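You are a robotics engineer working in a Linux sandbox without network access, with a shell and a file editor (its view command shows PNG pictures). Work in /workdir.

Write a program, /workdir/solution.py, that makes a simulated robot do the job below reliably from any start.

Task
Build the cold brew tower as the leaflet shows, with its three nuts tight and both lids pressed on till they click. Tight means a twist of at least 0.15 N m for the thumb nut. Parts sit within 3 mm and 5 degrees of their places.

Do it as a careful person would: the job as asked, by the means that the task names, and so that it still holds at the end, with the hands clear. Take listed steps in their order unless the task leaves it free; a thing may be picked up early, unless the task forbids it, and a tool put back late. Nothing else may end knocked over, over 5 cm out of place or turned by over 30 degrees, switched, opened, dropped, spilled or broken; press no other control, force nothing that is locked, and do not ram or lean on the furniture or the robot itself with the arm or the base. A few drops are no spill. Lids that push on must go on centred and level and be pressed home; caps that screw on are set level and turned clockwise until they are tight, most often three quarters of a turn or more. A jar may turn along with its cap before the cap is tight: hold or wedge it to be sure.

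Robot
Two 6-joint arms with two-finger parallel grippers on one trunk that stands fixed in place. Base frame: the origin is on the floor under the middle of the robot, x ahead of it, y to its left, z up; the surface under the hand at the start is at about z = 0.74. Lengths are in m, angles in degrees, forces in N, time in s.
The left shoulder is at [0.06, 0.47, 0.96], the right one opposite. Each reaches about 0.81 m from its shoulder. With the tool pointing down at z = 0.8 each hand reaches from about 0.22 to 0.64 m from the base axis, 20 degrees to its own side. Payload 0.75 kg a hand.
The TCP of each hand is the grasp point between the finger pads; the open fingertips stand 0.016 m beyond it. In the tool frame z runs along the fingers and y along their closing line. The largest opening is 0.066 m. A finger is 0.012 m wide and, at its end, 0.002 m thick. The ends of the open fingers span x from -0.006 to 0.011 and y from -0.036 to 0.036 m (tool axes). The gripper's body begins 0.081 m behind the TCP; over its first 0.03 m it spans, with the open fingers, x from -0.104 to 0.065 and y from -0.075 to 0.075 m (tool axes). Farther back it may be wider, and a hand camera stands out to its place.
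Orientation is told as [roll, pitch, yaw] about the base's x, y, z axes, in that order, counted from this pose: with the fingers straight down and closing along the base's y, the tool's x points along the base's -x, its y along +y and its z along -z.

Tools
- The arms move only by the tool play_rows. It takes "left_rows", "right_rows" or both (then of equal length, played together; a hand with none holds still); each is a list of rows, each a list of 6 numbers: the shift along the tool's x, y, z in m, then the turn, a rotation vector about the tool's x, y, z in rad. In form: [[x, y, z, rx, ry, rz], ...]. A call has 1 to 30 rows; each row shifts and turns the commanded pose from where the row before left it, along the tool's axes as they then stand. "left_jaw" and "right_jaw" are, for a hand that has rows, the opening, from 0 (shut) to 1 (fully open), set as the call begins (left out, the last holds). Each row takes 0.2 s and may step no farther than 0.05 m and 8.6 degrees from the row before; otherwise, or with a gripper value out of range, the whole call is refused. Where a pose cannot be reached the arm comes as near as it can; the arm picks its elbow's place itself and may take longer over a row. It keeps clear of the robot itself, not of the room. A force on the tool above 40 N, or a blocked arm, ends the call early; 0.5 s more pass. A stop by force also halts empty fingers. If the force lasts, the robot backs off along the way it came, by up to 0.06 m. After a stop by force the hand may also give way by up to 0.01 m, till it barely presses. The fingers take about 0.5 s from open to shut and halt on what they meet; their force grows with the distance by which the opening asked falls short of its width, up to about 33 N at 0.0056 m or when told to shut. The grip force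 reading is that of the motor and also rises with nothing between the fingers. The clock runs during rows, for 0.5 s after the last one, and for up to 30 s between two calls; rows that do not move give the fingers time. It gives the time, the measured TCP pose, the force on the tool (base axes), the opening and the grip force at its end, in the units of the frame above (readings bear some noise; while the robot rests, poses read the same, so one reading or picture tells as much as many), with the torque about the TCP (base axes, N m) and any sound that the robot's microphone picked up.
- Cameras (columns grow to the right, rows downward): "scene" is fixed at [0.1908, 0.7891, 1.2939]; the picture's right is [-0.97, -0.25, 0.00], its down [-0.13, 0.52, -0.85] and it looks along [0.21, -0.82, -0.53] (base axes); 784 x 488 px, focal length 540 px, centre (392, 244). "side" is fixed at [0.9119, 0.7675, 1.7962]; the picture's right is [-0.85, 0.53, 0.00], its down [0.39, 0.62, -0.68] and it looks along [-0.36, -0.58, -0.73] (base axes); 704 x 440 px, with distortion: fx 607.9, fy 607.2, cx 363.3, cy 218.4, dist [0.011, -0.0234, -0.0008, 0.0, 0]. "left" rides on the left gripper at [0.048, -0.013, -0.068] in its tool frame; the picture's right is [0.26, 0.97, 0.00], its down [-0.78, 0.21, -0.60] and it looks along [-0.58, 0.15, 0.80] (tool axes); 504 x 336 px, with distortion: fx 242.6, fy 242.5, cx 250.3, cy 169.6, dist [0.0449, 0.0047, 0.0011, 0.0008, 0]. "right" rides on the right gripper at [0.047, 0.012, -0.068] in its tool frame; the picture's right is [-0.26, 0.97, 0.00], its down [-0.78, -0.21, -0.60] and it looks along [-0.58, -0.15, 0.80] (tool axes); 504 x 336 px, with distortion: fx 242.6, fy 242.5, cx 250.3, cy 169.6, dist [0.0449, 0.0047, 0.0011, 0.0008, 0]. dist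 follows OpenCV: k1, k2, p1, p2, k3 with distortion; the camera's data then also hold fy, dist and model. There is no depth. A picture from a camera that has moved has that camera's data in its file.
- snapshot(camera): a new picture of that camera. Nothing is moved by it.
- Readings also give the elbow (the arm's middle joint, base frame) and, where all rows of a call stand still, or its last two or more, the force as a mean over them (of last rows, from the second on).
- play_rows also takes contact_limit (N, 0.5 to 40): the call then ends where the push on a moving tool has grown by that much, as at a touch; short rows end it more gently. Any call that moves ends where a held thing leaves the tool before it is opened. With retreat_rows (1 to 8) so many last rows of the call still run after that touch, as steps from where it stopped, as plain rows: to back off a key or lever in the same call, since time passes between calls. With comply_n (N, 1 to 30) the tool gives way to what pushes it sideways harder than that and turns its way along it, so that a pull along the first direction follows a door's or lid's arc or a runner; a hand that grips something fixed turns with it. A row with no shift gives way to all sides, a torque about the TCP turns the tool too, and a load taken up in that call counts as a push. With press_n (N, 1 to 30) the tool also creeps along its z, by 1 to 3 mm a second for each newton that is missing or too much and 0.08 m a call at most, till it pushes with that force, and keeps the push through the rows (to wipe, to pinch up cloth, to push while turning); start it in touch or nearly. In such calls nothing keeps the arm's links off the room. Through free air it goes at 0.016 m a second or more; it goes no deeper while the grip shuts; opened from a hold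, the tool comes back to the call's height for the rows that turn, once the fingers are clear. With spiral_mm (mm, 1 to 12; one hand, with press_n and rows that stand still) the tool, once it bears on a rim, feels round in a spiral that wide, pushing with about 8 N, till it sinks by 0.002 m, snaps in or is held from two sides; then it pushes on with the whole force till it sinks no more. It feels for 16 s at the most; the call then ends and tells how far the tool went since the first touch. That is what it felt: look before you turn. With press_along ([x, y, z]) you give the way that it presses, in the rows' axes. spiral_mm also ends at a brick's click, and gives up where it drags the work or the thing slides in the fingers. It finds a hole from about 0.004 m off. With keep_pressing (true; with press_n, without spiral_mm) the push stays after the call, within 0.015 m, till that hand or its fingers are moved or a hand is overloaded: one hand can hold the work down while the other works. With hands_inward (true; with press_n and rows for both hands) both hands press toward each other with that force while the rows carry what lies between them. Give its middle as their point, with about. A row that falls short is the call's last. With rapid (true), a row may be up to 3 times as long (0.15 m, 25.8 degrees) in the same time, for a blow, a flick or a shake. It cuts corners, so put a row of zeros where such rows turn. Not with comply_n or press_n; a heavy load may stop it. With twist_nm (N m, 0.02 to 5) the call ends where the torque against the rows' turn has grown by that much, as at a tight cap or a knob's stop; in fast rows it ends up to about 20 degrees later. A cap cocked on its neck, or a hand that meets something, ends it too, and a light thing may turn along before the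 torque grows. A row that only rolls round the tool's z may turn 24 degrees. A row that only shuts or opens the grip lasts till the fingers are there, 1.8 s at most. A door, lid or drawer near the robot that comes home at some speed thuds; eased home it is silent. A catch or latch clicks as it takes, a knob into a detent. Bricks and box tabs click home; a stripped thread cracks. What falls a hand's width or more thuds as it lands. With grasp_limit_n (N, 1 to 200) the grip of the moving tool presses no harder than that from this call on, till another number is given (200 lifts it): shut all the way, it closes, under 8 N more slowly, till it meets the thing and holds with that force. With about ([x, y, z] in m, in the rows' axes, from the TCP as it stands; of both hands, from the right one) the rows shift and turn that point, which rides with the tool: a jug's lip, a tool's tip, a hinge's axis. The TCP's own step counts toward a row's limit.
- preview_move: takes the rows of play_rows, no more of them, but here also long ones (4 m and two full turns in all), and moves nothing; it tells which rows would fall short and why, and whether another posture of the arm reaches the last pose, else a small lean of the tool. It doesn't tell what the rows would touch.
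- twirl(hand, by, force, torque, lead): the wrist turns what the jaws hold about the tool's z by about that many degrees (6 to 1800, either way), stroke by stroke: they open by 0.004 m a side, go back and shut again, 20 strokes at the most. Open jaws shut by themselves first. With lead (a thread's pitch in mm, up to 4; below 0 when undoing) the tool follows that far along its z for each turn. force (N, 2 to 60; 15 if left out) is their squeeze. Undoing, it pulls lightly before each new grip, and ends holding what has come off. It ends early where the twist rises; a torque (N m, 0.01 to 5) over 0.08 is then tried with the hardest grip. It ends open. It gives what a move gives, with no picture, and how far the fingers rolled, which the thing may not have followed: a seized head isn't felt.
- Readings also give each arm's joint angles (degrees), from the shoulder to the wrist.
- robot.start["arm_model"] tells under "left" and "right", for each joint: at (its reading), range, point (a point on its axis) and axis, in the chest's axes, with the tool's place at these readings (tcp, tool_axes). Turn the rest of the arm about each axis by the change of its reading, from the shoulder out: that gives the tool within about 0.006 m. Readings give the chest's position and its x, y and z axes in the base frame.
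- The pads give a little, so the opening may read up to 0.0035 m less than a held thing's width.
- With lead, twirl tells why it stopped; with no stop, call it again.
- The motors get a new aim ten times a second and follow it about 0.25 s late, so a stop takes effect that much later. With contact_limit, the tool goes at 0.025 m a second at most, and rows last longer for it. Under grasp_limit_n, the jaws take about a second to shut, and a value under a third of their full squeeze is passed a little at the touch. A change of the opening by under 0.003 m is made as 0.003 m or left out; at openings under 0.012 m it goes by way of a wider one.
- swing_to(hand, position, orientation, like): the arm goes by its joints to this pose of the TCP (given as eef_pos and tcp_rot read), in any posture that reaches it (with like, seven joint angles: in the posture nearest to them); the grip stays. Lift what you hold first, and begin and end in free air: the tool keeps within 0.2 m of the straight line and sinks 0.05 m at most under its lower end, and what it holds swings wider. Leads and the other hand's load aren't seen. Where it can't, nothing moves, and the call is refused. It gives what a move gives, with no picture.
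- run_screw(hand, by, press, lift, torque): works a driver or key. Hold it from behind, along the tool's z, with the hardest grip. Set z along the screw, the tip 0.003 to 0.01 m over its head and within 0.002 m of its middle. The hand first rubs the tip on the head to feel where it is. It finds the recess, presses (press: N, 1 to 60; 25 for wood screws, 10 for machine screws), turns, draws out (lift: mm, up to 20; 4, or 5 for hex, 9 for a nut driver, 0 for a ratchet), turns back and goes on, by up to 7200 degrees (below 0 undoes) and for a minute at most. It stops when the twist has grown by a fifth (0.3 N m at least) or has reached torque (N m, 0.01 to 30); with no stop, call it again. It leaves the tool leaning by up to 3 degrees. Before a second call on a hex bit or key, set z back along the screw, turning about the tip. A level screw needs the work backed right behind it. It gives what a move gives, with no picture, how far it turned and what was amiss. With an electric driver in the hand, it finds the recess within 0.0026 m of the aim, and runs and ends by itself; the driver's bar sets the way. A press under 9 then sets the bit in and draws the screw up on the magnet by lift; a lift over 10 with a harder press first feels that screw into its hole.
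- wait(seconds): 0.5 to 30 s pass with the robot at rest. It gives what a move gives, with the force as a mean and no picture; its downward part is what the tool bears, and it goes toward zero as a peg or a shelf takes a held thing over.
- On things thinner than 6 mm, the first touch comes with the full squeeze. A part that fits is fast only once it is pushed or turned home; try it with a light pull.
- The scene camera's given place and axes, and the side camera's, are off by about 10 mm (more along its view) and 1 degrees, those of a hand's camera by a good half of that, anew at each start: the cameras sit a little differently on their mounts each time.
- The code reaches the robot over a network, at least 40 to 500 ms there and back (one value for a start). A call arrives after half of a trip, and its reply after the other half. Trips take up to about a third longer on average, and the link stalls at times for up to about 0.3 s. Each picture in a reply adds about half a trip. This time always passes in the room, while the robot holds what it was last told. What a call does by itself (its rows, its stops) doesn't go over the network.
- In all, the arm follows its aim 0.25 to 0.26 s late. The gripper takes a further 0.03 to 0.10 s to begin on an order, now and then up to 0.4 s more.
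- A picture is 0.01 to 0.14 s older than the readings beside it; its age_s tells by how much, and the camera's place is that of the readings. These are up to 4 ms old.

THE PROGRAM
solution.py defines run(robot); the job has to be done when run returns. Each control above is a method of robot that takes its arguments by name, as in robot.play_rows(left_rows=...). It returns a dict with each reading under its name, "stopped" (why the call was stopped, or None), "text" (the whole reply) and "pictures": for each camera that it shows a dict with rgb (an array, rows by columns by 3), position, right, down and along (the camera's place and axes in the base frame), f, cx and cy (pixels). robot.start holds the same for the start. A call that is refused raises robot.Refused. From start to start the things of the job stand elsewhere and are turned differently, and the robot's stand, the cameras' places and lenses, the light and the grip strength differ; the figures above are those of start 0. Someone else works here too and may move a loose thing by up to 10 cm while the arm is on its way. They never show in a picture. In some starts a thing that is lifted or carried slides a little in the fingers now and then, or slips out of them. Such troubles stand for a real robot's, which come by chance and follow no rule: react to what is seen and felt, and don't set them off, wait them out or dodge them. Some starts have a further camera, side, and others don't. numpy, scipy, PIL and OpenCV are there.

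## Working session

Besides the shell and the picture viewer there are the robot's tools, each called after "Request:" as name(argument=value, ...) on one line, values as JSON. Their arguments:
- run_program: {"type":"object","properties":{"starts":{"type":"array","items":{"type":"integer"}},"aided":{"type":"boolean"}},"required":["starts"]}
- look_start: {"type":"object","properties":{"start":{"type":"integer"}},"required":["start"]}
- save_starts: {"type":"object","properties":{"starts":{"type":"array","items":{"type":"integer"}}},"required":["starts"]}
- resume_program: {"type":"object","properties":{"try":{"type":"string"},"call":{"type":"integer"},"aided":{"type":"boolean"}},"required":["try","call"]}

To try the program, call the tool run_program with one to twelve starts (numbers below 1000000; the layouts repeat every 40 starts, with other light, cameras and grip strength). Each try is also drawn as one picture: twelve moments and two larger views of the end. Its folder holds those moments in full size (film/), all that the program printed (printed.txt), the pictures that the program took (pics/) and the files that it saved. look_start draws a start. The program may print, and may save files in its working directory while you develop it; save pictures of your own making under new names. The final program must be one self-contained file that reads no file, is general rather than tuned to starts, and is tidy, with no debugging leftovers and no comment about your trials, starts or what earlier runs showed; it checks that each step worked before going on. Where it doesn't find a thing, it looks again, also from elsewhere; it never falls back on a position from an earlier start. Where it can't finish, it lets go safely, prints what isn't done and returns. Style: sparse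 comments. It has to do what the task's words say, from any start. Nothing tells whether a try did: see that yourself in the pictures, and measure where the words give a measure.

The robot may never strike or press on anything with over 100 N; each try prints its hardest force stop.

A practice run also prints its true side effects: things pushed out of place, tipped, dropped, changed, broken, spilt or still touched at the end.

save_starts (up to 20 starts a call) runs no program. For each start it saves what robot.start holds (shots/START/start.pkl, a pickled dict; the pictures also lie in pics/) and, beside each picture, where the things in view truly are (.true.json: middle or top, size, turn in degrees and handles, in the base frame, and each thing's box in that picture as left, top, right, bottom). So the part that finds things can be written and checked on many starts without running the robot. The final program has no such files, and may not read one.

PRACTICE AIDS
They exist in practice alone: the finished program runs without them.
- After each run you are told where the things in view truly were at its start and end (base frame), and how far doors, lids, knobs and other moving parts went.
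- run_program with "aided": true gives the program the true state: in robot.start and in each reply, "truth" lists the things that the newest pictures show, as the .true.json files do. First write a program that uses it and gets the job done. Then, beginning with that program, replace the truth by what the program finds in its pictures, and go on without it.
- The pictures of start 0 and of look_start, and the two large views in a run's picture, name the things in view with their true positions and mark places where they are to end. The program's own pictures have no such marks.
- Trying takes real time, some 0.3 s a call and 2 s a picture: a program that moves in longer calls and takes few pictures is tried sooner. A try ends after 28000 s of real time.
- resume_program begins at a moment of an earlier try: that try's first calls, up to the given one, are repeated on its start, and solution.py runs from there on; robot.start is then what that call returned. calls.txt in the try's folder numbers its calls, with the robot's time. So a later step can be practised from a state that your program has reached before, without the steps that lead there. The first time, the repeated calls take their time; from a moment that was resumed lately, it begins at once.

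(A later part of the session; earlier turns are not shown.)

Request:
run_program(starts=[225,233,235,248,249,250,251,252,253,254,255,256])

```text
start 225: the program ran to its end; ended at 2788 s after 1351 calls; force stops 0; side effects: none; picture: runs/037_start225/film.png
truly, at the start (base frame, m): tower base middle [0.512, 0.028, 0.858], turned 58.0 degrees; bamboo sleeve middle [0.615, 0.45, 0.792], turned 90.0 degrees; bamboo sleeve middle [0.615, 0.4, 0.792], turned 90.0 degrees; bamboo sleeve middle [0.615, 0.35, 0.792], turned 90.0 degrees; bamboo sleeve middle [0.615, 0.3, 0.792], turned 90.0 degrees; bamboo sleeve middle [0.615, 0.25, 0.792], turned 90.0 degrees; bamboo sleeve middle [0.615, 0.2, 0.792], turned 90.0 degrees; round shelf middle [0.408, 0.404, 0.759], turned -90.0 degrees; round shelf middle [0.408, 0.246, 0.759], turned -90.0 degrees; cork coaster middle [0.367, -0.185, 0.751], turned -112.0 degrees; coffee beaker middle [0.62, -0.209, 0.775], turned 164.0 degrees; narrow brew cup middle [0.647, -0.318, 0.777], turned 69.0 degrees; filter disc middle [0.568, -0.384, 0.776], turned 51.0 degrees; wide water tank middle [0.506, -0.304, 0.781], turned 28.0 degrees; drip needle middle [0.498, -0.41, 0.789], turned 88.0 degrees; thumb nut middle [0.535, 0.405, 0.754], turned 90.0 degrees
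truly, at the end (base frame, m): tower base middle [0.358, -0.022, 0.858], turned 35.0 degrees; bamboo sleeve middle [0.335, -0.071, 0.91], turned -69.0 degrees; bamboo sleeve middle [0.327, 0.024, 0.91], turned -134.0 degrees; bamboo sleeve middle [0.413, -0.017, 0.91], turned -83.0 degrees; bamboo sleeve middle [0.335, -0.071, 0.807], turned 29.0 degrees; bamboo sleeve middle [0.327, 0.024, 0.807], turned 61.0 degrees; bamboo sleeve middle [0.414, -0.017, 0.807], turned -54.0 degrees; round shelf middle [0.358, -0.022, 0.962], turned -85.0 degrees; round shelf middle [0.358, -0.022, 0.859], turned 35.0 degrees; cork coaster middle [0.359, -0.022, 0.762], turned -144.0 degrees; coffee beaker middle [0.358, -0.023, 0.795], turned -122.0 degrees; narrow brew cup middle [0.358, -0.022, 0.875], turned -6.0 degrees; filter disc middle [0.36, -0.022, 0.897], turned 104.0 degrees; wide water tank middle [0.358, -0.021, 0.986], turned 69.0 degrees; drip needle middle [0.359, -0.021, 1.0], turned 79.0 degrees; thumb nut middle [0.535, 0.405, 0.754], turned 90.0 degrees
Done: coaster
Done: beaker
Done: brown lid
Done: sleeve
Done: sleeve
Done: sleeve
Done: shelf
Done: cup
Done: filter
Done: sleeve
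Done: sleeve
Done: sleeve
Done: shelf
Done: nut
Done: tank
Done: pale lid
Done: needle
The tower is built.
[1351 2787 3444] real 3444 cpu 332

start 233: the program ran to its end; ended at 2979 s after 1370 calls; force stops 0; side effects: none; picture: runs/037_start233/film.png
truly, at the start (base frame, m): tower base middle [0.512, -0.019, 0.858], turned -180.0 degrees; bamboo sleeve middle [0.545, 0.486, 0.792], turned 91.0 degrees; bamboo sleeve middle [0.546, 0.436, 0.792], turned 91.0 degrees; bamboo sleeve middle [0.547, 0.386, 0.792], turned 91.0 degrees; bamboo sleeve middle [0.548, 0.336, 0.792], turned 91.0 degrees; bamboo sleeve middle [0.55, 0.286, 0.792], turned 91.0 degrees; bamboo sleeve middle [0.551, 0.236, 0.792], turned 91.0 degrees; round shelf middle [0.339, 0.435, 0.759], turned -89.0 degrees; round shelf middle [0.343, 0.277, 0.759], turned -89.0 degrees; cork coaster middle [0.348, -0.196, 0.751], turned -44.0 degrees; coffee beaker middle [0.536, -0.184, 0.775], turned 88.0 degrees; narrow brew cup middle [0.645, -0.278, 0.772], turned -12.0 degrees; filter disc middle [0.445, -0.225, 0.776], turned -78.0 degrees; wide water tank middle [0.652, -0.395, 0.776], turned 54.0 degrees; drip needle middle [0.429, -0.38, 0.789], turned 88.0 degrees; thumb nut middle [0.466, 0.439, 0.754], turned 91.0 degrees
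truly, at the end (base frame, m): tower base middle [0.345, -0.019, 0.858], turned 151.0 degrees; bamboo sleeve middle [0.319, -0.067, 0.91], turned 149.0 degrees; bamboo sleeve middle [0.316, 0.028, 0.91], turned -11.0 degrees; bamboo sleeve middle [0.4, -0.018, 0.91], turned -40.0 degrees; bamboo sleeve middle [0.319, -0.068, 0.807], turned 20.0 degrees; bamboo sleeve middle [0.317, 0.028, 0.807], turned -117.0 degrees; bamboo sleeve middle [0.4, -0.018, 0.807], turned -78.0 degrees; round shelf middle [0.345, -0.019, 0.962], turned 31.0 degrees; round shelf middle [0.346, -0.019, 0.859], turned 151.0 degrees; cork coaster middle [0.346, -0.019, 0.762], turned 165.0 degrees; coffee beaker middle [0.345, -0.019, 0.795], turned 71.0 degrees; narrow brew cup middle [0.345, -0.02, 0.875], turned 42.0 degrees; filter disc middle [0.343, -0.02, 0.897], turned 176.0 degrees; wide water tank middle [0.345, -0.018, 0.986], turned 103.0 degrees; drip needle middle [0.345, -0.017, 1.0], turned 180.0 degrees; thumb nut middle [0.466, 0.439, 0.754], turned 91.0 degrees
Mishap: the coaster has moved
Done: coaster
Done: beaker
Done: brown lid
Done: sleeve
Done: sleeve
Done: sleeve
Done: shelf
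Done: cup
Done: filter
Done: sleeve
Done: sleeve
Done: sleeve
Done: shelf
Done: nut
Done: tank
Done: pale lid
Done: needle
The tower is built.
[1370 2979 3568] real 3568 cpu 444

start 235: the program ran to its end; ended at 2307 s after 1261 calls; force stops 0; side effects: none; picture: runs/037_start235/film.png
truly, at the start (base frame, m): tower base middle [0.498, -0.026, 0.858], turned 84.0 degrees; bamboo sleeve middle [0.567, 0.382, 0.792], turned 88.0 degrees; bamboo sleeve middle [0.565, 0.332, 0.792], turned 88.0 degrees; bamboo sleeve middle [0.564, 0.282, 0.792], turned 88.0 degrees; bamboo sleeve middle [0.562, 0.232, 0.792], turned 88.0 degrees; bamboo sleeve middle [0.56, 0.182, 0.792], turned 88.0 degrees; bamboo sleeve middle [0.558, 0.132, 0.792], turned 88.0 degrees; round shelf middle [0.359, 0.344, 0.759], turned -92.0 degrees; round shelf middle [0.353, 0.186, 0.759], turned -92.0 degrees; cork coaster middle [0.324, -0.274, 0.751], turned 90.0 degrees; coffee beaker middle [0.517, -0.298, 0.775], turned 93.0 degrees; narrow brew cup middle [0.645, -0.373, 0.772], turned -92.0 degrees; filter disc middle [0.391, -0.312, 0.776], turned -97.0 degrees; wide water tank middle [0.515, -0.477, 0.781], turned -127.0 degrees; drip needle middle [0.442, -0.474, 0.789], turned 90.0 degrees; thumb nut middle [0.486, 0.34, 0.754], turned 88.0 degrees
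truly, at the end (base frame, m): tower base middle [0.345, -0.021, 0.858], turned 33.0 degrees; bamboo sleeve middle [0.32, -0.07, 0.91], turned -78.0 degrees; bamboo sleeve middle [0.316, 0.025, 0.91], turned -142.0 degrees; bamboo sleeve middle [0.4, -0.019, 0.91], turned -55.0 degrees; bamboo sleeve middle [0.32, -0.07, 0.807], turned 26.0 degrees; bamboo sleeve middle [0.316, 0.025, 0.807], turned -100.0 degrees; bamboo sleeve middle [0.401, -0.018, 0.807], turned -55.0 degrees; round shelf middle [0.345, -0.022, 0.962], turned 153.0 degrees; round shelf middle [0.345, -0.021, 0.859], turned -87.0 degrees; cork coaster middle [0.345, -0.021, 0.762], turned -57.0 degrees; coffee beaker middle [0.345, -0.022, 0.795], turned -146.0 degrees; narrow brew cup middle [0.345, -0.021, 0.875], turned -17.0 degrees; filter disc middle [0.345, -0.02, 0.897], turned 171.0 degrees; wide water tank middle [0.345, -0.021, 0.986], turned 62.0 degrees; drip needle middle [0.344, -0.021, 1.0], turned -88.0 degrees; thumb nut middle [0.486, 0.34, 0.754], turned 88.0 degrees
Done: coaster
Done: beaker
Mishap: the brown lid doesn't snap on
Done: brown lid
Done: sleeve
Done: sleeve
Done: sleeve
Done: shelf
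Done: cup
Done: filter
Done: sleeve
Done: sleeve
Done: sleeve
Done: shelf
Mishap: the nut wasn't caught
Done: nut
Done: tank
Done: pale lid
Done: needle
The tower is built.
[1261 2307 2929] real 2929 cpu 318

start 248: the program ran to its end; ended at 2833 s after 1252 calls; force stops 0; side effects: none; picture: runs/037_start248/film.png
truly, at the start (base frame, m): tower base middle [0.535, 0.128, 0.858], turned -170.0 degrees; bamboo sleeve middle [0.615, 0.519, 0.792], turned 91.0 degrees; bamboo sleeve middle [0.616, 0.469, 0.792], turned 91.0 degrees; bamboo sleeve middle [0.616, 0.419, 0.792], turned 91.0 degrees; bamboo sleeve middle [0.617, 0.369, 0.792], turned 91.0 degrees; bamboo sleeve middle [0.618, 0.319, 0.792], turned 91.0 degrees; bamboo sleeve middle [0.618, 0.269, 0.792], turned 91.0 degrees; round shelf middle [0.409, 0.47, 0.759], turned -89.0 degrees; round shelf middle [0.411, 0.312, 0.759], turned -89.0 degrees; cork coaster middle [0.419, -0.087, 0.751], turned 34.0 degrees; coffee beaker middle [0.587, -0.11, 0.775], turned -96.0 degrees; narrow brew cup middle [0.725, -0.255, 0.772], turned -161.0 degrees; filter disc middle [0.473, -0.403, 0.771], turned -57.0 degrees; wide water tank middle [0.509, -0.222, 0.781], turned 95.0 degrees; drip needle middle [0.486, -0.29, 0.789], turned 87.0 degrees; thumb nut middle [0.536, 0.472, 0.754], turned 91.0 degrees
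truly, at the end (base frame, m): tower base middle [0.368, 0.066, 0.858], turned 151.0 degrees; bamboo sleeve middle [0.341, 0.017, 0.911], turned 7.0 degrees; bamboo sleeve middle [0.34, 0.113, 0.91], turned 21.0 degrees; bamboo sleeve middle [0.423, 0.067, 0.91], turned 15.0 degrees; bamboo sleeve middle [0.342, 0.017, 0.807], turned 46.0 degrees; bamboo sleeve middle [0.34, 0.112, 0.807], turned 61.0 degrees; bamboo sleeve middle [0.424, 0.067, 0.807], turned -86.0 degrees; round shelf middle [0.368, 0.065, 0.962], turned -89.0 degrees; round shelf middle [0.368, 0.066, 0.859], turned 151.0 degrees; cork coaster middle [0.368, 0.066, 0.762], turned 7.0 degrees; coffee beaker middle [0.367, 0.066, 0.795], turned -18.0 degrees; narrow brew cup middle [0.367, 0.066, 0.875], turned -112.0 degrees; filter disc middle [0.368, 0.066, 0.897], turned -163.0 degrees; wide water tank middle [0.368, 0.066, 0.986], turned -125.0 degrees; drip needle middle [0.369, 0.066, 1.001], turned 71.0 degrees; thumb nut middle [0.536, 0.473, 0.754], turned 91.0 degrees
Done: coaster
Done: beaker
Done: brown lid
Done: sleeve
Done: sleeve
Done: sleeve
Done: shelf
Done: cup
Done: filter
Done: sleeve
Done: sleeve
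Done: sleeve
Done: shelf
Done: nut
Done: tank
Done: pale lid
Done: needle
The tower is built.
[1252 2832 3427] real 3427 cpu 322

start 249: the program ran to its end; ended at 2330 s after 1294 calls; force stops 0; side effects: none; picture: runs/037_start249/film.png
truly, at the start (base frame, m): tower base middle [0.5, -0.016, 0.858], turned -155.0 degrees; bamboo sleeve middle [0.615, 0.4, 0.792], turned 90.0 degrees; bamboo sleeve middle [0.615, 0.35, 0.792], turned 90.0 degrees; bamboo sleeve middle [0.615, 0.3, 0.792], turned 90.0 degrees; bamboo sleeve middle [0.615, 0.25, 0.792], turned 90.0 degrees; bamboo sleeve middle [0.615, 0.2, 0.792], turned 90.0 degrees; bamboo sleeve middle [0.615, 0.15, 0.792], turned 90.0 degrees; round shelf middle [0.408, 0.354, 0.759], turned -90.0 degrees; round shelf middle [0.408, 0.196, 0.759], turned -90.0 degrees; cork coaster middle [0.414, -0.232, 0.751], turned 131.0 degrees; coffee beaker middle [0.716, -0.302, 0.77], turned -169.0 degrees; narrow brew cup middle [0.586, -0.185, 0.777], turned 93.0 degrees; filter disc middle [0.529, -0.343, 0.776], turned 114.0 degrees; wide water tank middle [0.544, -0.264, 0.781], turned -111.0 degrees; drip needle middle [0.5, -0.413, 0.789], turned 90.0 degrees; thumb nut middle [0.535, 0.355, 0.754], turned 90.0 degrees
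truly, at the end (base frame, m): tower base middle [0.368, -0.023, 0.858], turned 152.0 degrees; bamboo sleeve middle [0.342, -0.072, 0.91], turned -49.0 degrees; bamboo sleeve middle [0.339, 0.023, 0.91], turned -32.0 degrees; bamboo sleeve middle [0.423, -0.022, 0.91], turned -16.0 degrees; bamboo sleeve middle [0.342, -0.072, 0.807], turned 27.0 degrees; bamboo sleeve middle [0.34, 0.023, 0.807], turned -83.0 degrees; bamboo sleeve middle [0.423, -0.022, 0.807], turned -37.0 degrees; round shelf middle [0.368, -0.024, 0.962], turned 31.0 degrees; round shelf middle [0.369, -0.023, 0.859], turned -88.0 degrees; cork coaster middle [0.369, -0.023, 0.762], turned -16.0 degrees; coffee beaker middle [0.369, -0.022, 0.795], turned -128.0 degrees; narrow brew cup middle [0.37, -0.023, 0.875], turned -174.0 degrees; filter disc middle [0.368, -0.023, 0.897], turned 169.0 degrees; wide water tank middle [0.369, -0.024, 0.986], turned -79.0 degrees; drip needle middle [0.369, -0.024, 1.0], turned 76.0 degrees; thumb nut middle [0.535, 0.355, 0.754], turned 90.0 degrees
Done: coaster
Done: beaker
Done: brown lid
Done: sleeve
Done: sleeve
Done: sleeve
Done: shelf
Done: cup
Done: filter
Done: sleeve
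Done: sleeve
Done: sleeve
Done: shelf
Done: nut
Done: tank
Done: pale lid
Done: needle
The tower is built.
[1294 2330 3047] real 3047 cpu 322

start 250: the program ran to its end; ended at 2729 s after 1514 calls; force stops 0; side effects: none; picture: runs/037_start250/film.png
truly, at the start (base frame, m): tower base middle [0.43, -0.121, 0.858], turned 28.0 degrees; bamboo sleeve middle [0.546, 0.303, 0.792], turned 92.0 degrees; bamboo sleeve middle [0.547, 0.253, 0.792], turned 92.0 degrees; bamboo sleeve middle [0.549, 0.203, 0.792], turned 92.0 degrees; bamboo sleeve middle [0.55, 0.153, 0.792], turned 92.0 degrees; bamboo sleeve middle [0.552, 0.103, 0.792], turned 92.0 degrees; bamboo sleeve middle [0.553, 0.053, 0.792], turned 92.0 degrees; round shelf middle [0.34, 0.25, 0.759], turned -88.0 degrees; round shelf middle [0.345, 0.092, 0.759], turned -88.0 degrees; cork coaster middle [0.369, -0.307, 0.751], turned 66.0 degrees; coffee beaker middle [0.517, -0.327, 0.775], turned -26.0 degrees; narrow brew cup middle [0.593, -0.233, 0.772], turned -180.0 degrees; filter disc middle [0.424, -0.436, 0.776], turned 87.0 degrees; wide water tank middle [0.399, -0.608, 0.776], turned 44.0 degrees; drip needle middle [0.45, -0.514, 0.789], turned 90.0 degrees; thumb nut middle [0.467, 0.255, 0.754], turned 92.0 degrees
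truly, at the end (base frame, m): tower base middle [0.338, -0.076, 0.858], turned 38.0 degrees; bamboo sleeve middle [0.318, -0.128, 0.91], turned -71.0 degrees; bamboo sleeve middle [0.304, -0.033, 0.91], turned 8.0 degrees; bamboo sleeve middle [0.393, -0.069, 0.911], turned -18.0 degrees; bamboo sleeve middle [0.318, -0.127, 0.807], turned 45.0 degrees; bamboo sleeve middle [0.305, -0.033, 0.807], turned -52.0 degrees; bamboo sleeve middle [0.393, -0.068, 0.807], turned 173.0 degrees; round shelf middle [0.338, -0.077, 0.962], turned 38.0 degrees; round shelf middle [0.339, -0.077, 0.859], turned -82.0 degrees; cork coaster middle [0.339, -0.076, 0.762], turned 60.0 degrees; coffee beaker middle [0.34, -0.076, 0.795], turned 38.0 degrees; narrow brew cup middle [0.337, -0.077, 0.875], turned -129.0 degrees; filter disc middle [0.338, -0.077, 0.897], turned -77.0 degrees; wide water tank middle [0.339, -0.077, 0.986], turned -9.0 degrees; drip needle middle [0.339, -0.078, 1.0], turned 73.0 degrees; thumb nut middle [0.467, 0.255, 0.754], turned 92.0 degrees
Done: coaster
Done: beaker
Mishap: the brown lid wasn't caught
Done: brown lid
Done: sleeve
Done: sleeve
Done: sleeve
Done: shelf
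Done: cup
Done: filter
Done: sleeve
Done: sleeve
Done: sleeve
Done: shelf
Done: nut
Done: tank
Done: pale lid
Done: needle
The tower is built.
[1514 2729 3533] real 3533 cpu 365

start 251: the program ran to its end; ended at 2480 s after 1221 calls; force stops 0; side effects: none; picture: runs/037_start251/film.png
truly, at the start (base frame, m): tower base middle [0.449, -0.136, 0.858], turned 44.0 degrees; bamboo sleeve middle [0.599, 0.302, 0.792], turned 90.0 degrees; bamboo sleeve middle [0.599, 0.252, 0.792], turned 90.0 degrees; bamboo sleeve middle [0.599, 0.202, 0.792], turned 90.0 degrees; bamboo sleeve middle [0.599, 0.152, 0.792], turned 90.0 degrees; bamboo sleeve middle [0.599, 0.102, 0.792], turned 90.0 degrees; bamboo sleeve middle [0.599, 0.052, 0.792], turned 90.0 degrees; round shelf middle [0.392, 0.256, 0.759], turned -90.0 degrees; round shelf middle [0.392, 0.098, 0.759], turned -90.0 degrees; cork coaster middle [0.407, -0.329, 0.751], turned -165.0 degrees; coffee beaker middle [0.569, -0.311, 0.775], turned 35.0 degrees; narrow brew cup middle [0.731, -0.434, 0.772], turned 162.0 degrees; filter disc middle [0.471, -0.425, 0.776], turned -75.0 degrees; wide water tank middle [0.439, -0.615, 0.776], turned 155.0 degrees; drip needle middle [0.5, -0.514, 0.789], turned 90.0 degrees; thumb nut middle [0.519, 0.257, 0.754], turned 90.0 degrees
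truly, at the end (base frame, m): tower base middle [0.364, -0.079, 0.858], turned 29.0 degrees; bamboo sleeve middle [0.336, -0.126, 0.91], turned 123.0 degrees; bamboo sleeve middle [0.337, -0.031, 0.91], turned 24.0 degrees; bamboo sleeve middle [0.419, -0.08, 0.91], turned -16.0 degrees; bamboo sleeve middle [0.336, -0.126, 0.807], turned 46.0 degrees; bamboo sleeve middle [0.338, -0.031, 0.807], turned 77.0 degrees; bamboo sleeve middle [0.419, -0.08, 0.807], turned -13.0 degrees; round shelf middle [0.364, -0.079, 0.962], turned 30.0 degrees; round shelf middle [0.364, -0.079, 0.859], turned 29.0 degrees; cork coaster middle [0.365, -0.079, 0.762], turned 52.0 degrees; coffee beaker middle [0.365, -0.079, 0.795], turned 140.0 degrees; narrow brew cup middle [0.363, -0.079, 0.875], turned -137.0 degrees; filter disc middle [0.363, -0.079, 0.897], turned 109.0 degrees; wide water tank middle [0.363, -0.08, 0.986], turned -8.0 degrees; drip needle middle [0.363, -0.08, 1.0], turned 174.0 degrees; thumb nut middle [0.517, 0.259, 0.754], turned 90.0 degrees
Done: coaster
Done: beaker
Mishap: the brown lid has slipped from the fingers
Done: brown lid
Done: sleeve
Done: sleeve
Done: sleeve
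Done: shelf
Done: cup
Done: filter
Done: sleeve
Done: sleeve
Done: sleeve
Done: shelf
Done: nut
Done: tank
Done: pale lid
Done: needle
The tower is built.
[1221 2480 3063] real 3063 cpu 311

start 252: the program ran to its end; ended at 2900 s after 1357 calls; force stops 0; side effects: none; picture: runs/037_start252/film.png
truly, at the start (base frame, m): tower base middle [0.503, -0.017, 0.858], turned 152.0 degrees; bamboo sleeve middle [0.57, 0.401, 0.792], turned 89.0 degrees; bamboo sleeve middle [0.569, 0.351, 0.792], turned 89.0 degrees; bamboo sleeve middle [0.568, 0.301, 0.792], turned 89.0 degrees; bamboo sleeve middle [0.567, 0.251, 0.792], turned 89.0 degrees; bamboo sleeve middle [0.567, 0.201, 0.792], turned 89.0 degrees; bamboo sleeve middle [0.566, 0.151, 0.792], turned 89.0 degrees; round shelf middle [0.362, 0.358, 0.759], turned -91.0 degrees; round shelf middle [0.36, 0.2, 0.759], turned -91.0 degrees; cork coaster middle [0.303, -0.198, 0.751], turned 49.0 degrees; coffee beaker middle [0.55, -0.215, 0.775], turned 90.0 degrees; narrow brew cup middle [0.681, -0.28, 0.772], turned 147.0 degrees; filter disc middle [0.479, -0.258, 0.776], turned 67.0 degrees; wide water tank middle [0.583, -0.444, 0.781], turned -178.0 degrees; drip needle middle [0.45, -0.414, 0.789], turned 90.0 degrees; thumb nut middle [0.489, 0.357, 0.754], turned 89.0 degrees
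truly, at the end (base frame, m): tower base middle [0.336, -0.023, 0.858], turned 150.0 degrees; bamboo sleeve middle [0.307, -0.071, 0.91], turned -48.0 degrees; bamboo sleeve middle [0.308, 0.025, 0.91], turned -66.0 degrees; bamboo sleeve middle [0.391, -0.024, 0.91], turned -47.0 degrees; bamboo sleeve middle [0.308, -0.07, 0.807], turned 16.0 degrees; bamboo sleeve middle [0.308, 0.025, 0.807], turned 60.0 degrees; bamboo sleeve middle [0.391, -0.023, 0.807], turned -59.0 degrees; round shelf middle [0.335, -0.023, 0.962], turned 150.0 degrees; round shelf middle [0.335, -0.023, 0.859], turned -90.0 degrees; cork coaster middle [0.336, -0.022, 0.762], turned 12.0 degrees; coffee beaker middle [0.337, -0.023, 0.795], turned -163.0 degrees; narrow brew cup middle [0.336, -0.024, 0.875], turned -170.0 degrees; filter disc middle [0.336, -0.024, 0.897], turned 99.0 degrees; wide water tank middle [0.336, -0.024, 0.986], turned -124.0 degrees; drip needle middle [0.336, -0.023, 1.0], turned 138.0 degrees; thumb nut middle [0.489, 0.357, 0.754], turned 89.0 degrees
Done: coaster
Done: beaker
Done: brown lid
Done: sleeve
Done: sleeve
Done: sleeve
Done: shelf
Done: cup
Done: filter
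Done: sleeve
Done: sleeve
Done: sleeve
Done: shelf
Done: nut
Done: tank
Done: pale lid
Done: needle
The tower is built.
[1357 2900 3617] real 3617 cpu 307

start 253: the program ran to its end; ended at 2435 s after 1303 calls; force stops 0; side effects: none; picture: runs/037_start253/film.png
truly, at the start (base frame, m): tower base middle [0.481, -0.117, 0.858], turned 155.0 degrees; bamboo sleeve middle [0.606, 0.311, 0.792], turned 89.0 degrees; bamboo sleeve middle [0.605, 0.261, 0.792], turned 89.0 degrees; bamboo sleeve middle [0.604, 0.211, 0.792], turned 89.0 degrees; bamboo sleeve middle [0.603, 0.161, 0.792], turned 89.0 degrees; bamboo sleeve middle [0.602, 0.111, 0.792], turned 89.0 degrees; bamboo sleeve middle [0.601, 0.061, 0.792], turned 89.0 degrees; round shelf middle [0.398, 0.269, 0.759], turned -91.0 degrees; round shelf middle [0.395, 0.111, 0.759], turned -91.0 degrees; cork coaster middle [0.349, -0.351, 0.751], turned -122.0 degrees; coffee beaker middle [0.597, -0.329, 0.775], turned 90.0 degrees; narrow brew cup middle [0.722, -0.393, 0.772], turned -7.0 degrees; filter disc middle [0.434, -0.404, 0.776], turned 91.0 degrees; wide water tank middle [0.565, -0.611, 0.776], turned 161.0 degrees; drip needle middle [0.498, -0.529, 0.789], turned 90.0 degrees; thumb nut middle [0.525, 0.267, 0.754], turned 89.0 degrees
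truly, at the end (base frame, m): tower base middle [0.366, -0.062, 0.858], turned 151.0 degrees; bamboo sleeve middle [0.339, -0.11, 0.91], turned 104.0 degrees; bamboo sleeve middle [0.338, -0.015, 0.91], turned -90.0 degrees; bamboo sleeve middle [0.421, -0.062, 0.91], turned -16.0 degrees; bamboo sleeve middle [0.34, -0.11, 0.807], turned 51.0 degrees; bamboo sleeve middle [0.339, -0.014, 0.807], turned 80.0 degrees; bamboo sleeve middle [0.422, -0.061, 0.807], turned -7.0 degrees; round shelf middle [0.366, -0.062, 0.962], turned 30.0 degrees; round shelf middle [0.367, -0.062, 0.859], turned 31.0 degrees; cork coaster middle [0.367, -0.062, 0.762], turned -116.0 degrees; coffee beaker middle [0.366, -0.061, 0.795], turned 148.0 degrees; narrow brew cup middle [0.368, -0.063, 0.875], turned 53.0 degrees; filter disc middle [0.368, -0.063, 0.897], turned -89.0 degrees; wide water tank middle [0.366, -0.062, 0.986], turned -127.0 degrees; drip needle middle [0.367, -0.063, 1.0], turned 152.0 degrees; thumb nut middle [0.525, 0.268, 0.754], turned 89.0 degrees
Mishap: the coaster wasn't caught
Done: coaster
Done: beaker
Done: brown lid
Done: sleeve
Done: sleeve
Done: sleeve
Done: shelf
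Mishap: the cup has slipped from the fingers
Done: cup
Done: filter
Done: sleeve
Done: sleeve
Done: sleeve
Done: shelf
Done: nut
Done: tank
Done: pale lid
Done: needle
The tower is built.
[1303 2435 3027] real 3027 cpu 329

start 254: the program ran to its end; ended at 2866 s after 1221 calls; force stops 0; side effects: none; picture: runs/037_start254/film.png
truly, at the start (base frame, m): tower base middle [0.391, -0.173, 0.858], turned -158.0 degrees; bamboo sleeve middle [0.565, 0.25, 0.792], turned 90.0 degrees; bamboo sleeve middle [0.565, 0.2, 0.792], turned 90.0 degrees; bamboo sleeve middle [0.565, 0.15, 0.792], turned 90.0 degrees; bamboo sleeve middle [0.565, 0.1, 0.792], turned 90.0 degrees; bamboo sleeve middle [0.565, 0.05, 0.792], turned 90.0 degrees; bamboo sleeve middle [0.565, 0.0, 0.792], turned 90.0 degrees; round shelf middle [0.358, 0.204, 0.759], turned -90.0 degrees; round shelf middle [0.358, 0.046, 0.759], turned -90.0 degrees; cork coaster middle [0.361, -0.382, 0.751], turned 138.0 degrees; coffee beaker middle [0.571, -0.365, 0.775], turned -151.0 degrees; narrow brew cup middle [0.546, -0.445, 0.777], turned 51.0 degrees; filter disc middle [0.459, -0.436, 0.776], turned -23.0 degrees; wide water tank middle [0.461, -0.657, 0.776], turned -107.0 degrees; drip needle middle [0.445, -0.56, 0.789], turned 90.0 degrees; thumb nut middle [0.485, 0.205, 0.754], turned 90.0 degrees
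truly, at the end (base frame, m): tower base middle [0.333, -0.13, 0.858], turned 155.0 degrees; bamboo sleeve middle [0.31, -0.181, 0.91], turned 77.0 degrees; bamboo sleeve middle [0.301, -0.085, 0.91], turned 25.0 degrees; bamboo sleeve middle [0.388, -0.125, 0.91], turned -12.0 degrees; bamboo sleeve middle [0.31, -0.18, 0.807], turned 41.0 degrees; bamboo sleeve middle [0.301, -0.086, 0.807], turned -28.0 degrees; bamboo sleeve middle [0.387, -0.125, 0.807], turned 138.0 degrees; round shelf middle [0.333, -0.13, 0.962], turned 156.0 degrees; round shelf middle [0.333, -0.13, 0.859], turned -85.0 degrees; cork coaster middle [0.332, -0.13, 0.762], turned 1.0 degrees; coffee beaker middle [0.333, -0.131, 0.795], turned -50.0 degrees; narrow brew cup middle [0.333, -0.131, 0.875], turned -144.0 degrees; filter disc middle [0.335, -0.131, 0.897], turned -105.0 degrees; wide water tank middle [0.333, -0.13, 0.986], turned -162.0 degrees; drip needle middle [0.333, -0.13, 1.0], turned 19.0 degrees; thumb nut middle [0.485, 0.205, 0.754], turned 90.0 degrees
Done: coaster
Done: beaker
Mishap: the brown lid wasn't caught
Done: brown lid
Done: sleeve
Done: sleeve
Done: sleeve
Done: shelf
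Done: cup
Done: filter
Done: sleeve
Done: sleeve
Done: sleeve
Done: shelf
Done: nut
Done: tank
Done: pale lid
Done: needle
The tower is built.
[1221 2866 3361] real 3361 cpu 328

start 255: the program ran to its end; ended at 2519 s after 1416 calls; force stops 0; side effects: none; picture: runs/037_start255/film.png
truly, at the start (base frame, m): tower base middle [0.506, -0.053, 0.858], turned -13.0 degrees; bamboo sleeve middle [0.61, 0.361, 0.792], turned 91.0 degrees; bamboo sleeve middle [0.611, 0.311, 0.792], turned 91.0 degrees; bamboo sleeve middle [0.611, 0.261, 0.792], turned 91.0 degrees; bamboo sleeve middle [0.612, 0.211, 0.792], turned 91.0 degrees; bamboo sleeve middle [0.612, 0.161, 0.792], turned 91.0 degrees; bamboo sleeve middle [0.613, 0.111, 0.792], turned 91.0 degrees; round shelf middle [0.404, 0.313, 0.759], turned -89.0 degrees; round shelf middle [0.405, 0.155, 0.759], turned -89.0 degrees; cork coaster middle [0.36, -0.278, 0.751], turned -99.0 degrees; coffee beaker middle [0.701, -0.341, 0.77], turned -6.0 degrees; narrow brew cup middle [0.565, -0.391, 0.777], turned 110.0 degrees; filter disc middle [0.449, -0.423, 0.776], turned 138.0 degrees; wide water tank middle [0.621, -0.559, 0.776], turned -155.0 degrees; drip needle middle [0.496, -0.446, 0.789], turned 92.0 degrees; thumb nut middle [0.531, 0.315, 0.754], turned 91.0 degrees
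truly, at the end (base frame, m): tower base middle [0.361, -0.077, 0.858], turned 27.0 degrees; bamboo sleeve middle [0.331, -0.123, 0.91], turned 101.0 degrees; bamboo sleeve middle [0.336, -0.028, 0.91], turned -25.0 degrees; bamboo sleeve middle [0.416, -0.08, 0.91], turned -17.0 degrees; bamboo sleeve middle [0.332, -0.123, 0.807], turned 25.0 degrees; bamboo sleeve middle [0.336, -0.028, 0.807], turned -54.0 degrees; bamboo sleeve middle [0.416, -0.08, 0.807], turned -26.0 degrees; round shelf middle [0.361, -0.077, 0.962], turned 27.0 degrees; round shelf middle [0.361, -0.077, 0.859], turned 27.0 degrees; cork coaster middle [0.361, -0.076, 0.762], turned 115.0 degrees; coffee beaker middle [0.362, -0.075, 0.795], turned 85.0 degrees; narrow brew cup middle [0.361, -0.077, 0.875], turned -123.0 degrees; filter disc middle [0.361, -0.077, 0.897], turned -94.0 degrees; wide water tank middle [0.361, -0.077, 0.986], turned -92.0 degrees; drip needle middle [0.362, -0.077, 1.0], turned 140.0 degrees; thumb nut middle [0.53, 0.315, 0.754], turned 91.0 degrees
Done: coaster
Done: beaker
Done: brown lid
Done: sleeve
Done: sleeve
Done: sleeve
Done: shelf
Done: cup
Done: filter
Done: sleeve
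Done: sleeve
Done: sleeve
Done: shelf
Done: nut
Done: tank
Done: pale lid
Done: needle
The tower is built.
[1416 2519 3141] real 3140 cpu 347

start 256: the program ran to its end; ended at 2783 s after 1491 calls; force stops 0; side effects: none; picture: runs/037_start256/film.png
truly, at the start (base frame, m): tower base middle [0.424, -0.057, 0.858], turned 131.0 degrees; bamboo sleeve middle [0.544, 0.387, 0.792], turned 94.0 degrees; bamboo sleeve middle [0.547, 0.337, 0.792], turned 94.0 degrees; bamboo sleeve middle [0.55, 0.287, 0.792], turned 94.0 degrees; bamboo sleeve middle [0.553, 0.237, 0.792], turned 94.0 degrees; bamboo sleeve middle [0.556, 0.188, 0.792], turned 94.0 degrees; bamboo sleeve middle [0.559, 0.138, 0.792], turned 94.0 degrees; round shelf middle [0.34, 0.329, 0.759], turned -86.0 degrees; round shelf middle [0.35, 0.171, 0.759], turned -86.0 degrees; cork coaster middle [0.343, -0.284, 0.751], turned -135.0 degrees; coffee beaker middle [0.564, -0.279, 0.775], turned -75.0 degrees; narrow brew cup middle [0.65, -0.429, 0.772], turned 4.0 degrees; filter disc middle [0.484, -0.564, 0.771], turned -151.0 degrees; wide water tank middle [0.569, -0.542, 0.776], turned -121.0 degrees; drip needle middle [0.45, -0.463, 0.789], turned 90.0 degrees; thumb nut middle [0.467, 0.337, 0.754], turned 94.0 degrees
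truly, at the end (base frame, m): tower base middle [0.334, -0.02, 0.858], turned 149.0 degrees; bamboo sleeve middle [0.305, -0.067, 0.91], turned -61.0 degrees; bamboo sleeve middle [0.307, 0.028, 0.91], turned -37.0 degrees; bamboo sleeve middle [0.389, -0.021, 0.91], turned -9.0 degrees; bamboo sleeve middle [0.306, -0.067, 0.807], turned 18.0 degrees; bamboo sleeve middle [0.307, 0.028, 0.807], turned 43.0 degrees; bamboo sleeve middle [0.389, -0.021, 0.807], turned -42.0 degrees; round shelf middle [0.334, -0.02, 0.962], turned 149.0 degrees; round shelf middle [0.334, -0.02, 0.859], turned -91.0 degrees; cork coaster middle [0.334, -0.019, 0.762], turned 73.0 degrees; coffee beaker middle [0.334, -0.02, 0.795], turned -10.0 degrees; narrow brew cup middle [0.334, -0.019, 0.875], turned 76.0 degrees; filter disc middle [0.334, -0.02, 0.897], turned 148.0 degrees; wide water tank middle [0.334, -0.019, 0.986], turned -61.0 degrees; drip needle middle [0.334, -0.019, 1.002], turned -39.0 degrees; thumb nut middle [0.467, 0.337, 0.754], turned 94.0 degrees
Done: coaster
Done: beaker
Mishap: the brown lid wasn't caught
Mishap: the brown lid wasn't caught
Mishap: the brown lid wasn't caught
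Mishap: the brown lid wasn't caught
Mishap: the brown lid doesn't snap on
Mishap: the brown lid wasn't caught
Done: brown lid
Done: sleeve
Done: sleeve
Done: sleeve
Done: shelf
Done: cup
Done: filter
Done: sleeve
Done: sleeve
Done: sleeve
Done: shelf
Done: nut
Done: tank
Done: pale lid
Done: needle
The tower is built.
[1491 2783 3378] real 3378 cpu 386
```

```bash
cd /workdir; cp -r src src_037; grep -c RESYNC runs/037_start*/say.txt; grep -h "RESYNC" runs/037_start*/say.txt | cut -c1-140 | head -20; grep -H "TROUBLE\|thud\|DROPPED" runs/037_start*/say.txt | sed 's/runs.037_start//; s/.say.txt//' | cut -c1-170
```

```text
runs/037_start225/say.txt:5
runs/037_start233/say.txt:0
runs/037_start235/say.txt:0
runs/037_start248/say.txt:7
runs/037_start249/say.txt:2
runs/037_start250/say.txt:3
runs/037_start251/say.txt:0
runs/037_start252/say.txt:1
runs/037_start253/say.txt:0
runs/037_start254/say.txt:2
runs/037_start255/say.txt:0
runs/037_start256/say.txt:1
[301 678 913] RESYNC left [ 0.3  -0.31 -0.06 -2.    0.22  2.15]
[629 1366 1586] RESYNC left [-0.21  1.07 -1.84  0.16  0.96  0.32]
[712 1536 1776] RESYNC left [ 0.01 -1.66  3.13  0.24 -0.87  1.23]
[1258 2602 3236] RESYNC left [ 0.12 -0.14  0.41 -1.74 -0.26  2.35]
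[1322 2724 3378] RESYNC left [-0.35 -0.28  0.51 -1.8   0.42  1.3 ]
[53 112 84] RESYNC right [ 0.19  1.22 -2.79  0.27  1.06 -0.91]
[100 244 399] RESYNC left [ 0.19 -1.22  2.58  0.22 -0.93  1.49]
[379 944 1178] RESYNC left [ 0.04 -1.63  2.81  0.32 -1.38  1.07]
[705 1650 1905] RESYNC right [ 0.09 -0.41 -0.1  -1.68  0.33  2.5 ]
[854 1979 2275] RESYNC right [ 0.12 -0.3  -0.23  1.56  0.34 -1.81]
[946 2168 2533] RESYNC left [ 0.05 -0.27 -0.12 -1.67 -0.1   2.38]
[1027 2338 2744] RESYNC right [-0.65  0.01  0.06 -3.08  0.58  2.13]
[254 500 741] RESYNC right [ 0.02 -0.48 -0.16 -2.27  0.35  2.68]
[779 1452 1821] RESYNC right [-0.04 -1.17  2.33 -0.05 -0.66 -1.02]
[285 570 791] RESYNC right [-0.26  0.22  0.06  1.22 -0.33 -1.8 ]
[469 954 1218] RESYNC left [-0.02  0.16  0.22 -1.66 -0.03  1.85]
[1212 2213 2760] RESYNC left [-0.34 -0.32  0.09  1.21 -0.1  -1.86]
[473 1115 1350] RESYNC left [ 0.04 -0.11 -0.   -1.67 -0.04  2.24]
[459 1112 1303] RESYNC left [ 0.07 -0.83  1.83 -0.07 -1.08 -0.11]
[1196 2801 3305] RESYNC left [-0.09  1.12 -2.29  0.23  0.37  1.45]
233:[147 326 499] TROUBLE Trouble('the coaster has moved')
235:[325 651 906] TROUBLE Trouble("the brown lid doesn't snap on")
235:[1006 1851 2238] TROUBLE Trouble("the nut wasn't caught")
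250:[273 538 762] TROUBLE Trouble("the brown lid wasn't caught")
251:[296 658 888] DROPPED brown lid [ 379.38 -411.34  816.5 ] 0.0 stopped in row 9 (right hand): the held thing left the tool; the commanded pose is now the measured one
251:[296 658 888] TROUBLE Halted('the brown lid has slipped from the fingers')
253:[151 303 475] TROUBLE Trouble("the coaster wasn't caught")
253:[702 1330 1573] DROPPED cup [ 716.1  -397.69  793.38] 0.0214 stopped in row 6 (right hand): the held thing left the tool; the commanded pose is now the measured one
253:[702 1330 1573] TROUBLE Halted('the cup has slipped from the fingers')
254:[269 666 853] TROUBLE Trouble("the brown lid wasn't caught")
256:[329 659 908] TROUBLE Trouble("the brown lid wasn't caught")
256:[359 724 971] TROUBLE Trouble("the brown lid wasn't caught")
256:[389 785 1028] TROUBLE Trouble("the brown lid wasn't caught")
256:[420 840 1078] TROUBLE Trouble("the brown lid wasn't caught")
256:[516 1027 1283] TROUBLE Trouble("the brown lid doesn't snap on")
256:[571 1144 1378] TROUBLE Trouble("the brown lid wasn't caught")
```

```bash
cd /workdir; awk '/===== brown lid/{p=1} /CHECKPOINT 3/{p=0} p' runs/037_start256/say.txt | grep -v "viewpoints\|tower 0" | cut -c1-200
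```

```text
[302 612 859] ===== brown lid
[312 634 879] inspect brown lid 1.28 [ 0.96  1.22 -1.72] [ 373.94 -367.24  743.4 ]
[312 634 888] plan brown lid right 0.7 (0.0155, 12, 0.018, array([  12.,   24.,  121.,   11.,   45., -147.]))
[316 645 895] last look 0.95 1.29 [ 0.06 -0.05  0.01]
[321 651 900] reach [0.7  0.21 5.25] [-3.8 -3.3 19. ]
[323 653 903] last look 0.95 1.31 [ 0.36 -0.3   1.34]
[328 658 906] reach [0.64 0.39 3.92] [-0.7 -0.5 11.6]
[329 659 908] TROUBLE Trouble("the brown lid wasn't caught")
[344 695 936] inspect brown lid 1.25 [-0.    0.26 -0.81] [ 374.36 -367.33  743.93]
[344 695 949] plan brown lid right 0.7 (0.0155, 12, 0.018, array([ 21.,  26., 116., -12.,  47., 144.]))
[349 714 962] last look 0.95 1.27 [0.02 0.12 0.14]
[352 717 965] reach [-0.27 -0.1   4.64] [-1.8 -1.2 16.2]
[354 719 967] last look 0.96 1.31 [0.39 0.5  0.37]
[358 724 970] reach [-0.1  -0.11  3.71] [ 0.4  0.6 12.5]
[359 724 971] TROUBLE Trouble("the brown lid wasn't caught")
[374 758 1000] inspect brown lid 1.09 [-1.04 -0.77 -0.41] [ 373.73 -367.49  744.03]
[374 758 1007] plan brown lid right 0.7 (0.0155, 12, 0.018, array([ 24.,  24., 120., -19.,  40., 117.]))
[379 774 1018] last look 0.94 1.13 [-0.13  0.47  0.2 ]
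[383 779 1022] reach [ 0.02 -0.02  3.67] [-1.1  0.9 15.5]
[385 780 1024] last look 0.93 1.26 [0.12 0.45 0.22]
[388 784 1026] reach [-0.59 -0.41  3.52] [-1.9  0.3 11.7]
[389 785 1028] TROUBLE Trouble("the brown lid wasn't caught")
[404 818 1054] inspect brown lid 1.3 [-2.88 -0.85 -0.42] [ 370.85 -367.43  744.03]
[404 818 1060] plan brown lid right 0.69 (0.0155, 12, 0.018, array([  11.,   20.,  128.,   20.,   36., -119.]))
[408 828 1067] last look 0.98 1.32 [-0.1  -0.02  0.07]
[412 832 1070] reach [0.8  0.72 4.42] [-7.  -3.8 15.7]
[414 834 1073] last look 0.97 1.34 [0.22 0.04 0.09]
[419 840 1077] reach [-0.8  -0.32  4.34] [-3.5 -4.3 18.3]
[420 840 1078] TROUBLE Trouble("the brown lid wasn't caught")
[435 874 1108] inspect brown lid 1.29 [0.15 0.26 0.08] [ 371.12 -367.15  744.28]
[435 874 1116] plan brown lid right 0.7 (0.0155, 12, 0.018, array([ 25.,  20., 128., -22.,  27.,  75.]))
[440 890 1126] last look 0.93 1.29 [0.09 0.07 0.09]
[445 895 1130] reach [-0.91 -0.41 -0.46] [ 0.2 -0.1  2.2]
[446 896 1131] grip 19.4 [-0.42 -0.88 -0.62]
[448 899 1135] in hand 1 [1.05] 1.07 [120.] pad [ 0.12 -0.47  0.06] foot [ 0.06 -0.48  0.1 ] [ 0.13  0.23 -0.11] 19.4 arms [0. 0. 0.]
[448 899 1135] bring 0.54 [[60.0, 27.0, 61.0, 0.0, 80.0, 2.0], [60.0, 35.0, 81.0, 0.0, 51.0, 2.0]]
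[456 916 1159] in hand 7 [0.77 0.74 0.67 0.74 0.47 0.57 0.66] 0.64 [121.  95. 105.] pad [-0.04 -0.02 -0.17] foot [ 0.01 -0.27 -0.02] [ 0.63 -0.47 -0.29] 19.0 arms [-0.36 -1.8   2.81]
[456 916 1159] gauge 217/325 27/75 296/460 [0.58 0.69 0.68] tower [ 0.6  -0.32  2.75] [-0.    0.05 -0.13] local [-0.53  0.66  0.05] foot [ 0.04  0.2  -0.1 ]
[467 942 1190] in hand 1 [0.89] 0.86 [119. 125. 106.] pad [ 0.01 -0.08 -0.08] foot [ 0.12 -0.29  0.01] [ 0.38 -0.52 -0.31] 19.0 arms [-0.56 -0.79  0.26]
[467 942 1191] gauge 266/350 230/614 790/1129 [0.56 0.78 0.74] tower [ 0.98 -0.44 -0.53] [ 0.02  0.05 -0.13] local [ 0.08  0.65 -0.81] foot [ 0.06  0.03 -0.03]
[467 942 1191] off [-1.78 -0.03 18.23] 0.5 0.55
[474 951 1200] probed [-0.01 -0.3  12.66] [ 0.47 -0.06 -7.9 ] [-2.7 -4.5  3.9]
[483 968 1226] in hand 7 [0.79 0.78 0.77 0.49 0.64 0.5  0.51] 0.79 [102. 100. 121.] pad [-0.03  0.06  0.29] foot [-0.29  0.32  0.26] [-0.23  1.08  0.29] 19.0 arms [-1.02 -1.28  0.6 ]
[483 968 1227] gauge 233/339 229/512 743/1087 [0.55 0.73 0.77] tower [ 0.68 -0.13  0.17] [0.   0.03 0.04] local [ 0.98  0.91 -0.64] foot [-0.07  0.28  0.08]
[483 968 1227] in? [ 0.78 -7.62  1.32]
[493 986 1242] CHECK brown lid 1.12 [0.52 0.61 0.26] [0.79 0.94]
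[493 986 1246] press left 0.61 45
[504 1009 1260] force 3 [ 0.8  -0.29  1.81] [-0.1  0.2  2.3] 
[505 1010 1261] force 6 [-0.09  0.52 -1.99] [-0.5  1.3  3.7] 
[506 1011 1262] force 9 [-2.03  1.06 -3.14] [-0.9  0.8  7. ] 
[507 1012 1263] force 12 [-2.28  0.85 -3.41] [-0.5  1.3 10.5] 
[508 1014 1265] force 15 [-3.28  0.64 -3.68] [-1.6  1.4 15.7] 
[509 1015 1266] force 18 [-3.83  0.61 -3.87] [-0.2  0.7 17.7] 
[510 1016 1268] force 21 [-4.62  0.55 -4.33] [ 0.  -0.3 23.1] 
[511 1017 1273] force 24 [-5.57 -0.03 -4.32] [-2.3  1.4 25.1] 
[512 1018 1274] force 27 [-6.17  0.14 -4.62] [-1.8  1.8 28.3] 
[513 1020 1276] force 30 [-7.43  0.1  -4.67] [-2.6  3.3 32.4] 
[514 1021 1278] force 33 [-7.77 -0.22 -4.87] [-2.8  1.8 35.5] 
[516 1027 1283] TROUBLE Trouble("the brown lid doesn't snap on")
[530 1057 1305] CHECK brown lid 1.13 [ 1.78 -1.97  0.27] [ 0.58 -0.09]
[530 1057 1308] press left 0.62 45
[541 1084 1324] force 3 [-1.14 -0.84  2.44] [-0.1 -0.9  2.3] 
[542 1085 1325] force 6 [-0.74  0.57 -0.93] [0.3 0.3 4.3] 
[543 1086 1326] force 9 [-0.91  0.92 -1.33] [0.5 1.7 8.3] 
[544 1088 1327] ODD play_rows {'heard': 'snap'}
[544 1088 1327] force 12 [-1.08  1.06 -2.6 ] [-0.6 -2.2 11.9] snap
[551 1108 1342] MIDDLE True [ 2.61 -0.37  0.  ] [ 2.82 -0.42 77.6 ]
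[551 1108 1352] middle plan right 0.59 0.0155
[557 1129 1363] last look 0.79 0.89 [ 0.32  1.02 -0.86]
[561 1134 1367] reach [1.02 1.3  4.86] [-0.8 -1.5  6.2]
[562 1135 1369] reach [0.83 1.59 4.84] [-4.  -5.2  5.5]
[563 1136 1370] reach [1.12 2.08 4.57] [-2.5 -3.7  9. ]
[565 1137 1372] last look 0.79 0.94 [ 0.4   1.11 -0.1 ]
[570 1143 1376] reach [0.14 1.76 4.99] [-1.5 -4.2  7. ]
[571 1144 1378] TROUBLE Trouble("the brown lid wasn't caught")
[589 1182 1409] MIDDLE True [2.67 0.55 0.  ] [ 2.88  0.5  77.6 ]
[589 1182 1414] middle plan left 0.6 -0.0155
[595 1203 1426] last look 0.85 0.64 [ 0.31  1.77 -4.35]
[597 1206 1428] reach [ 0.16 -0.35 -0.45] [ 0.5 -0.7  2. ]
[598 1207 1429] grip 19.4 [ 0.7   0.05 -2.27]
[612 1237 1455] MIDDLE True [-0.26 -0.13  0.  ] [-0.05 -0.18 77.6 ]
```

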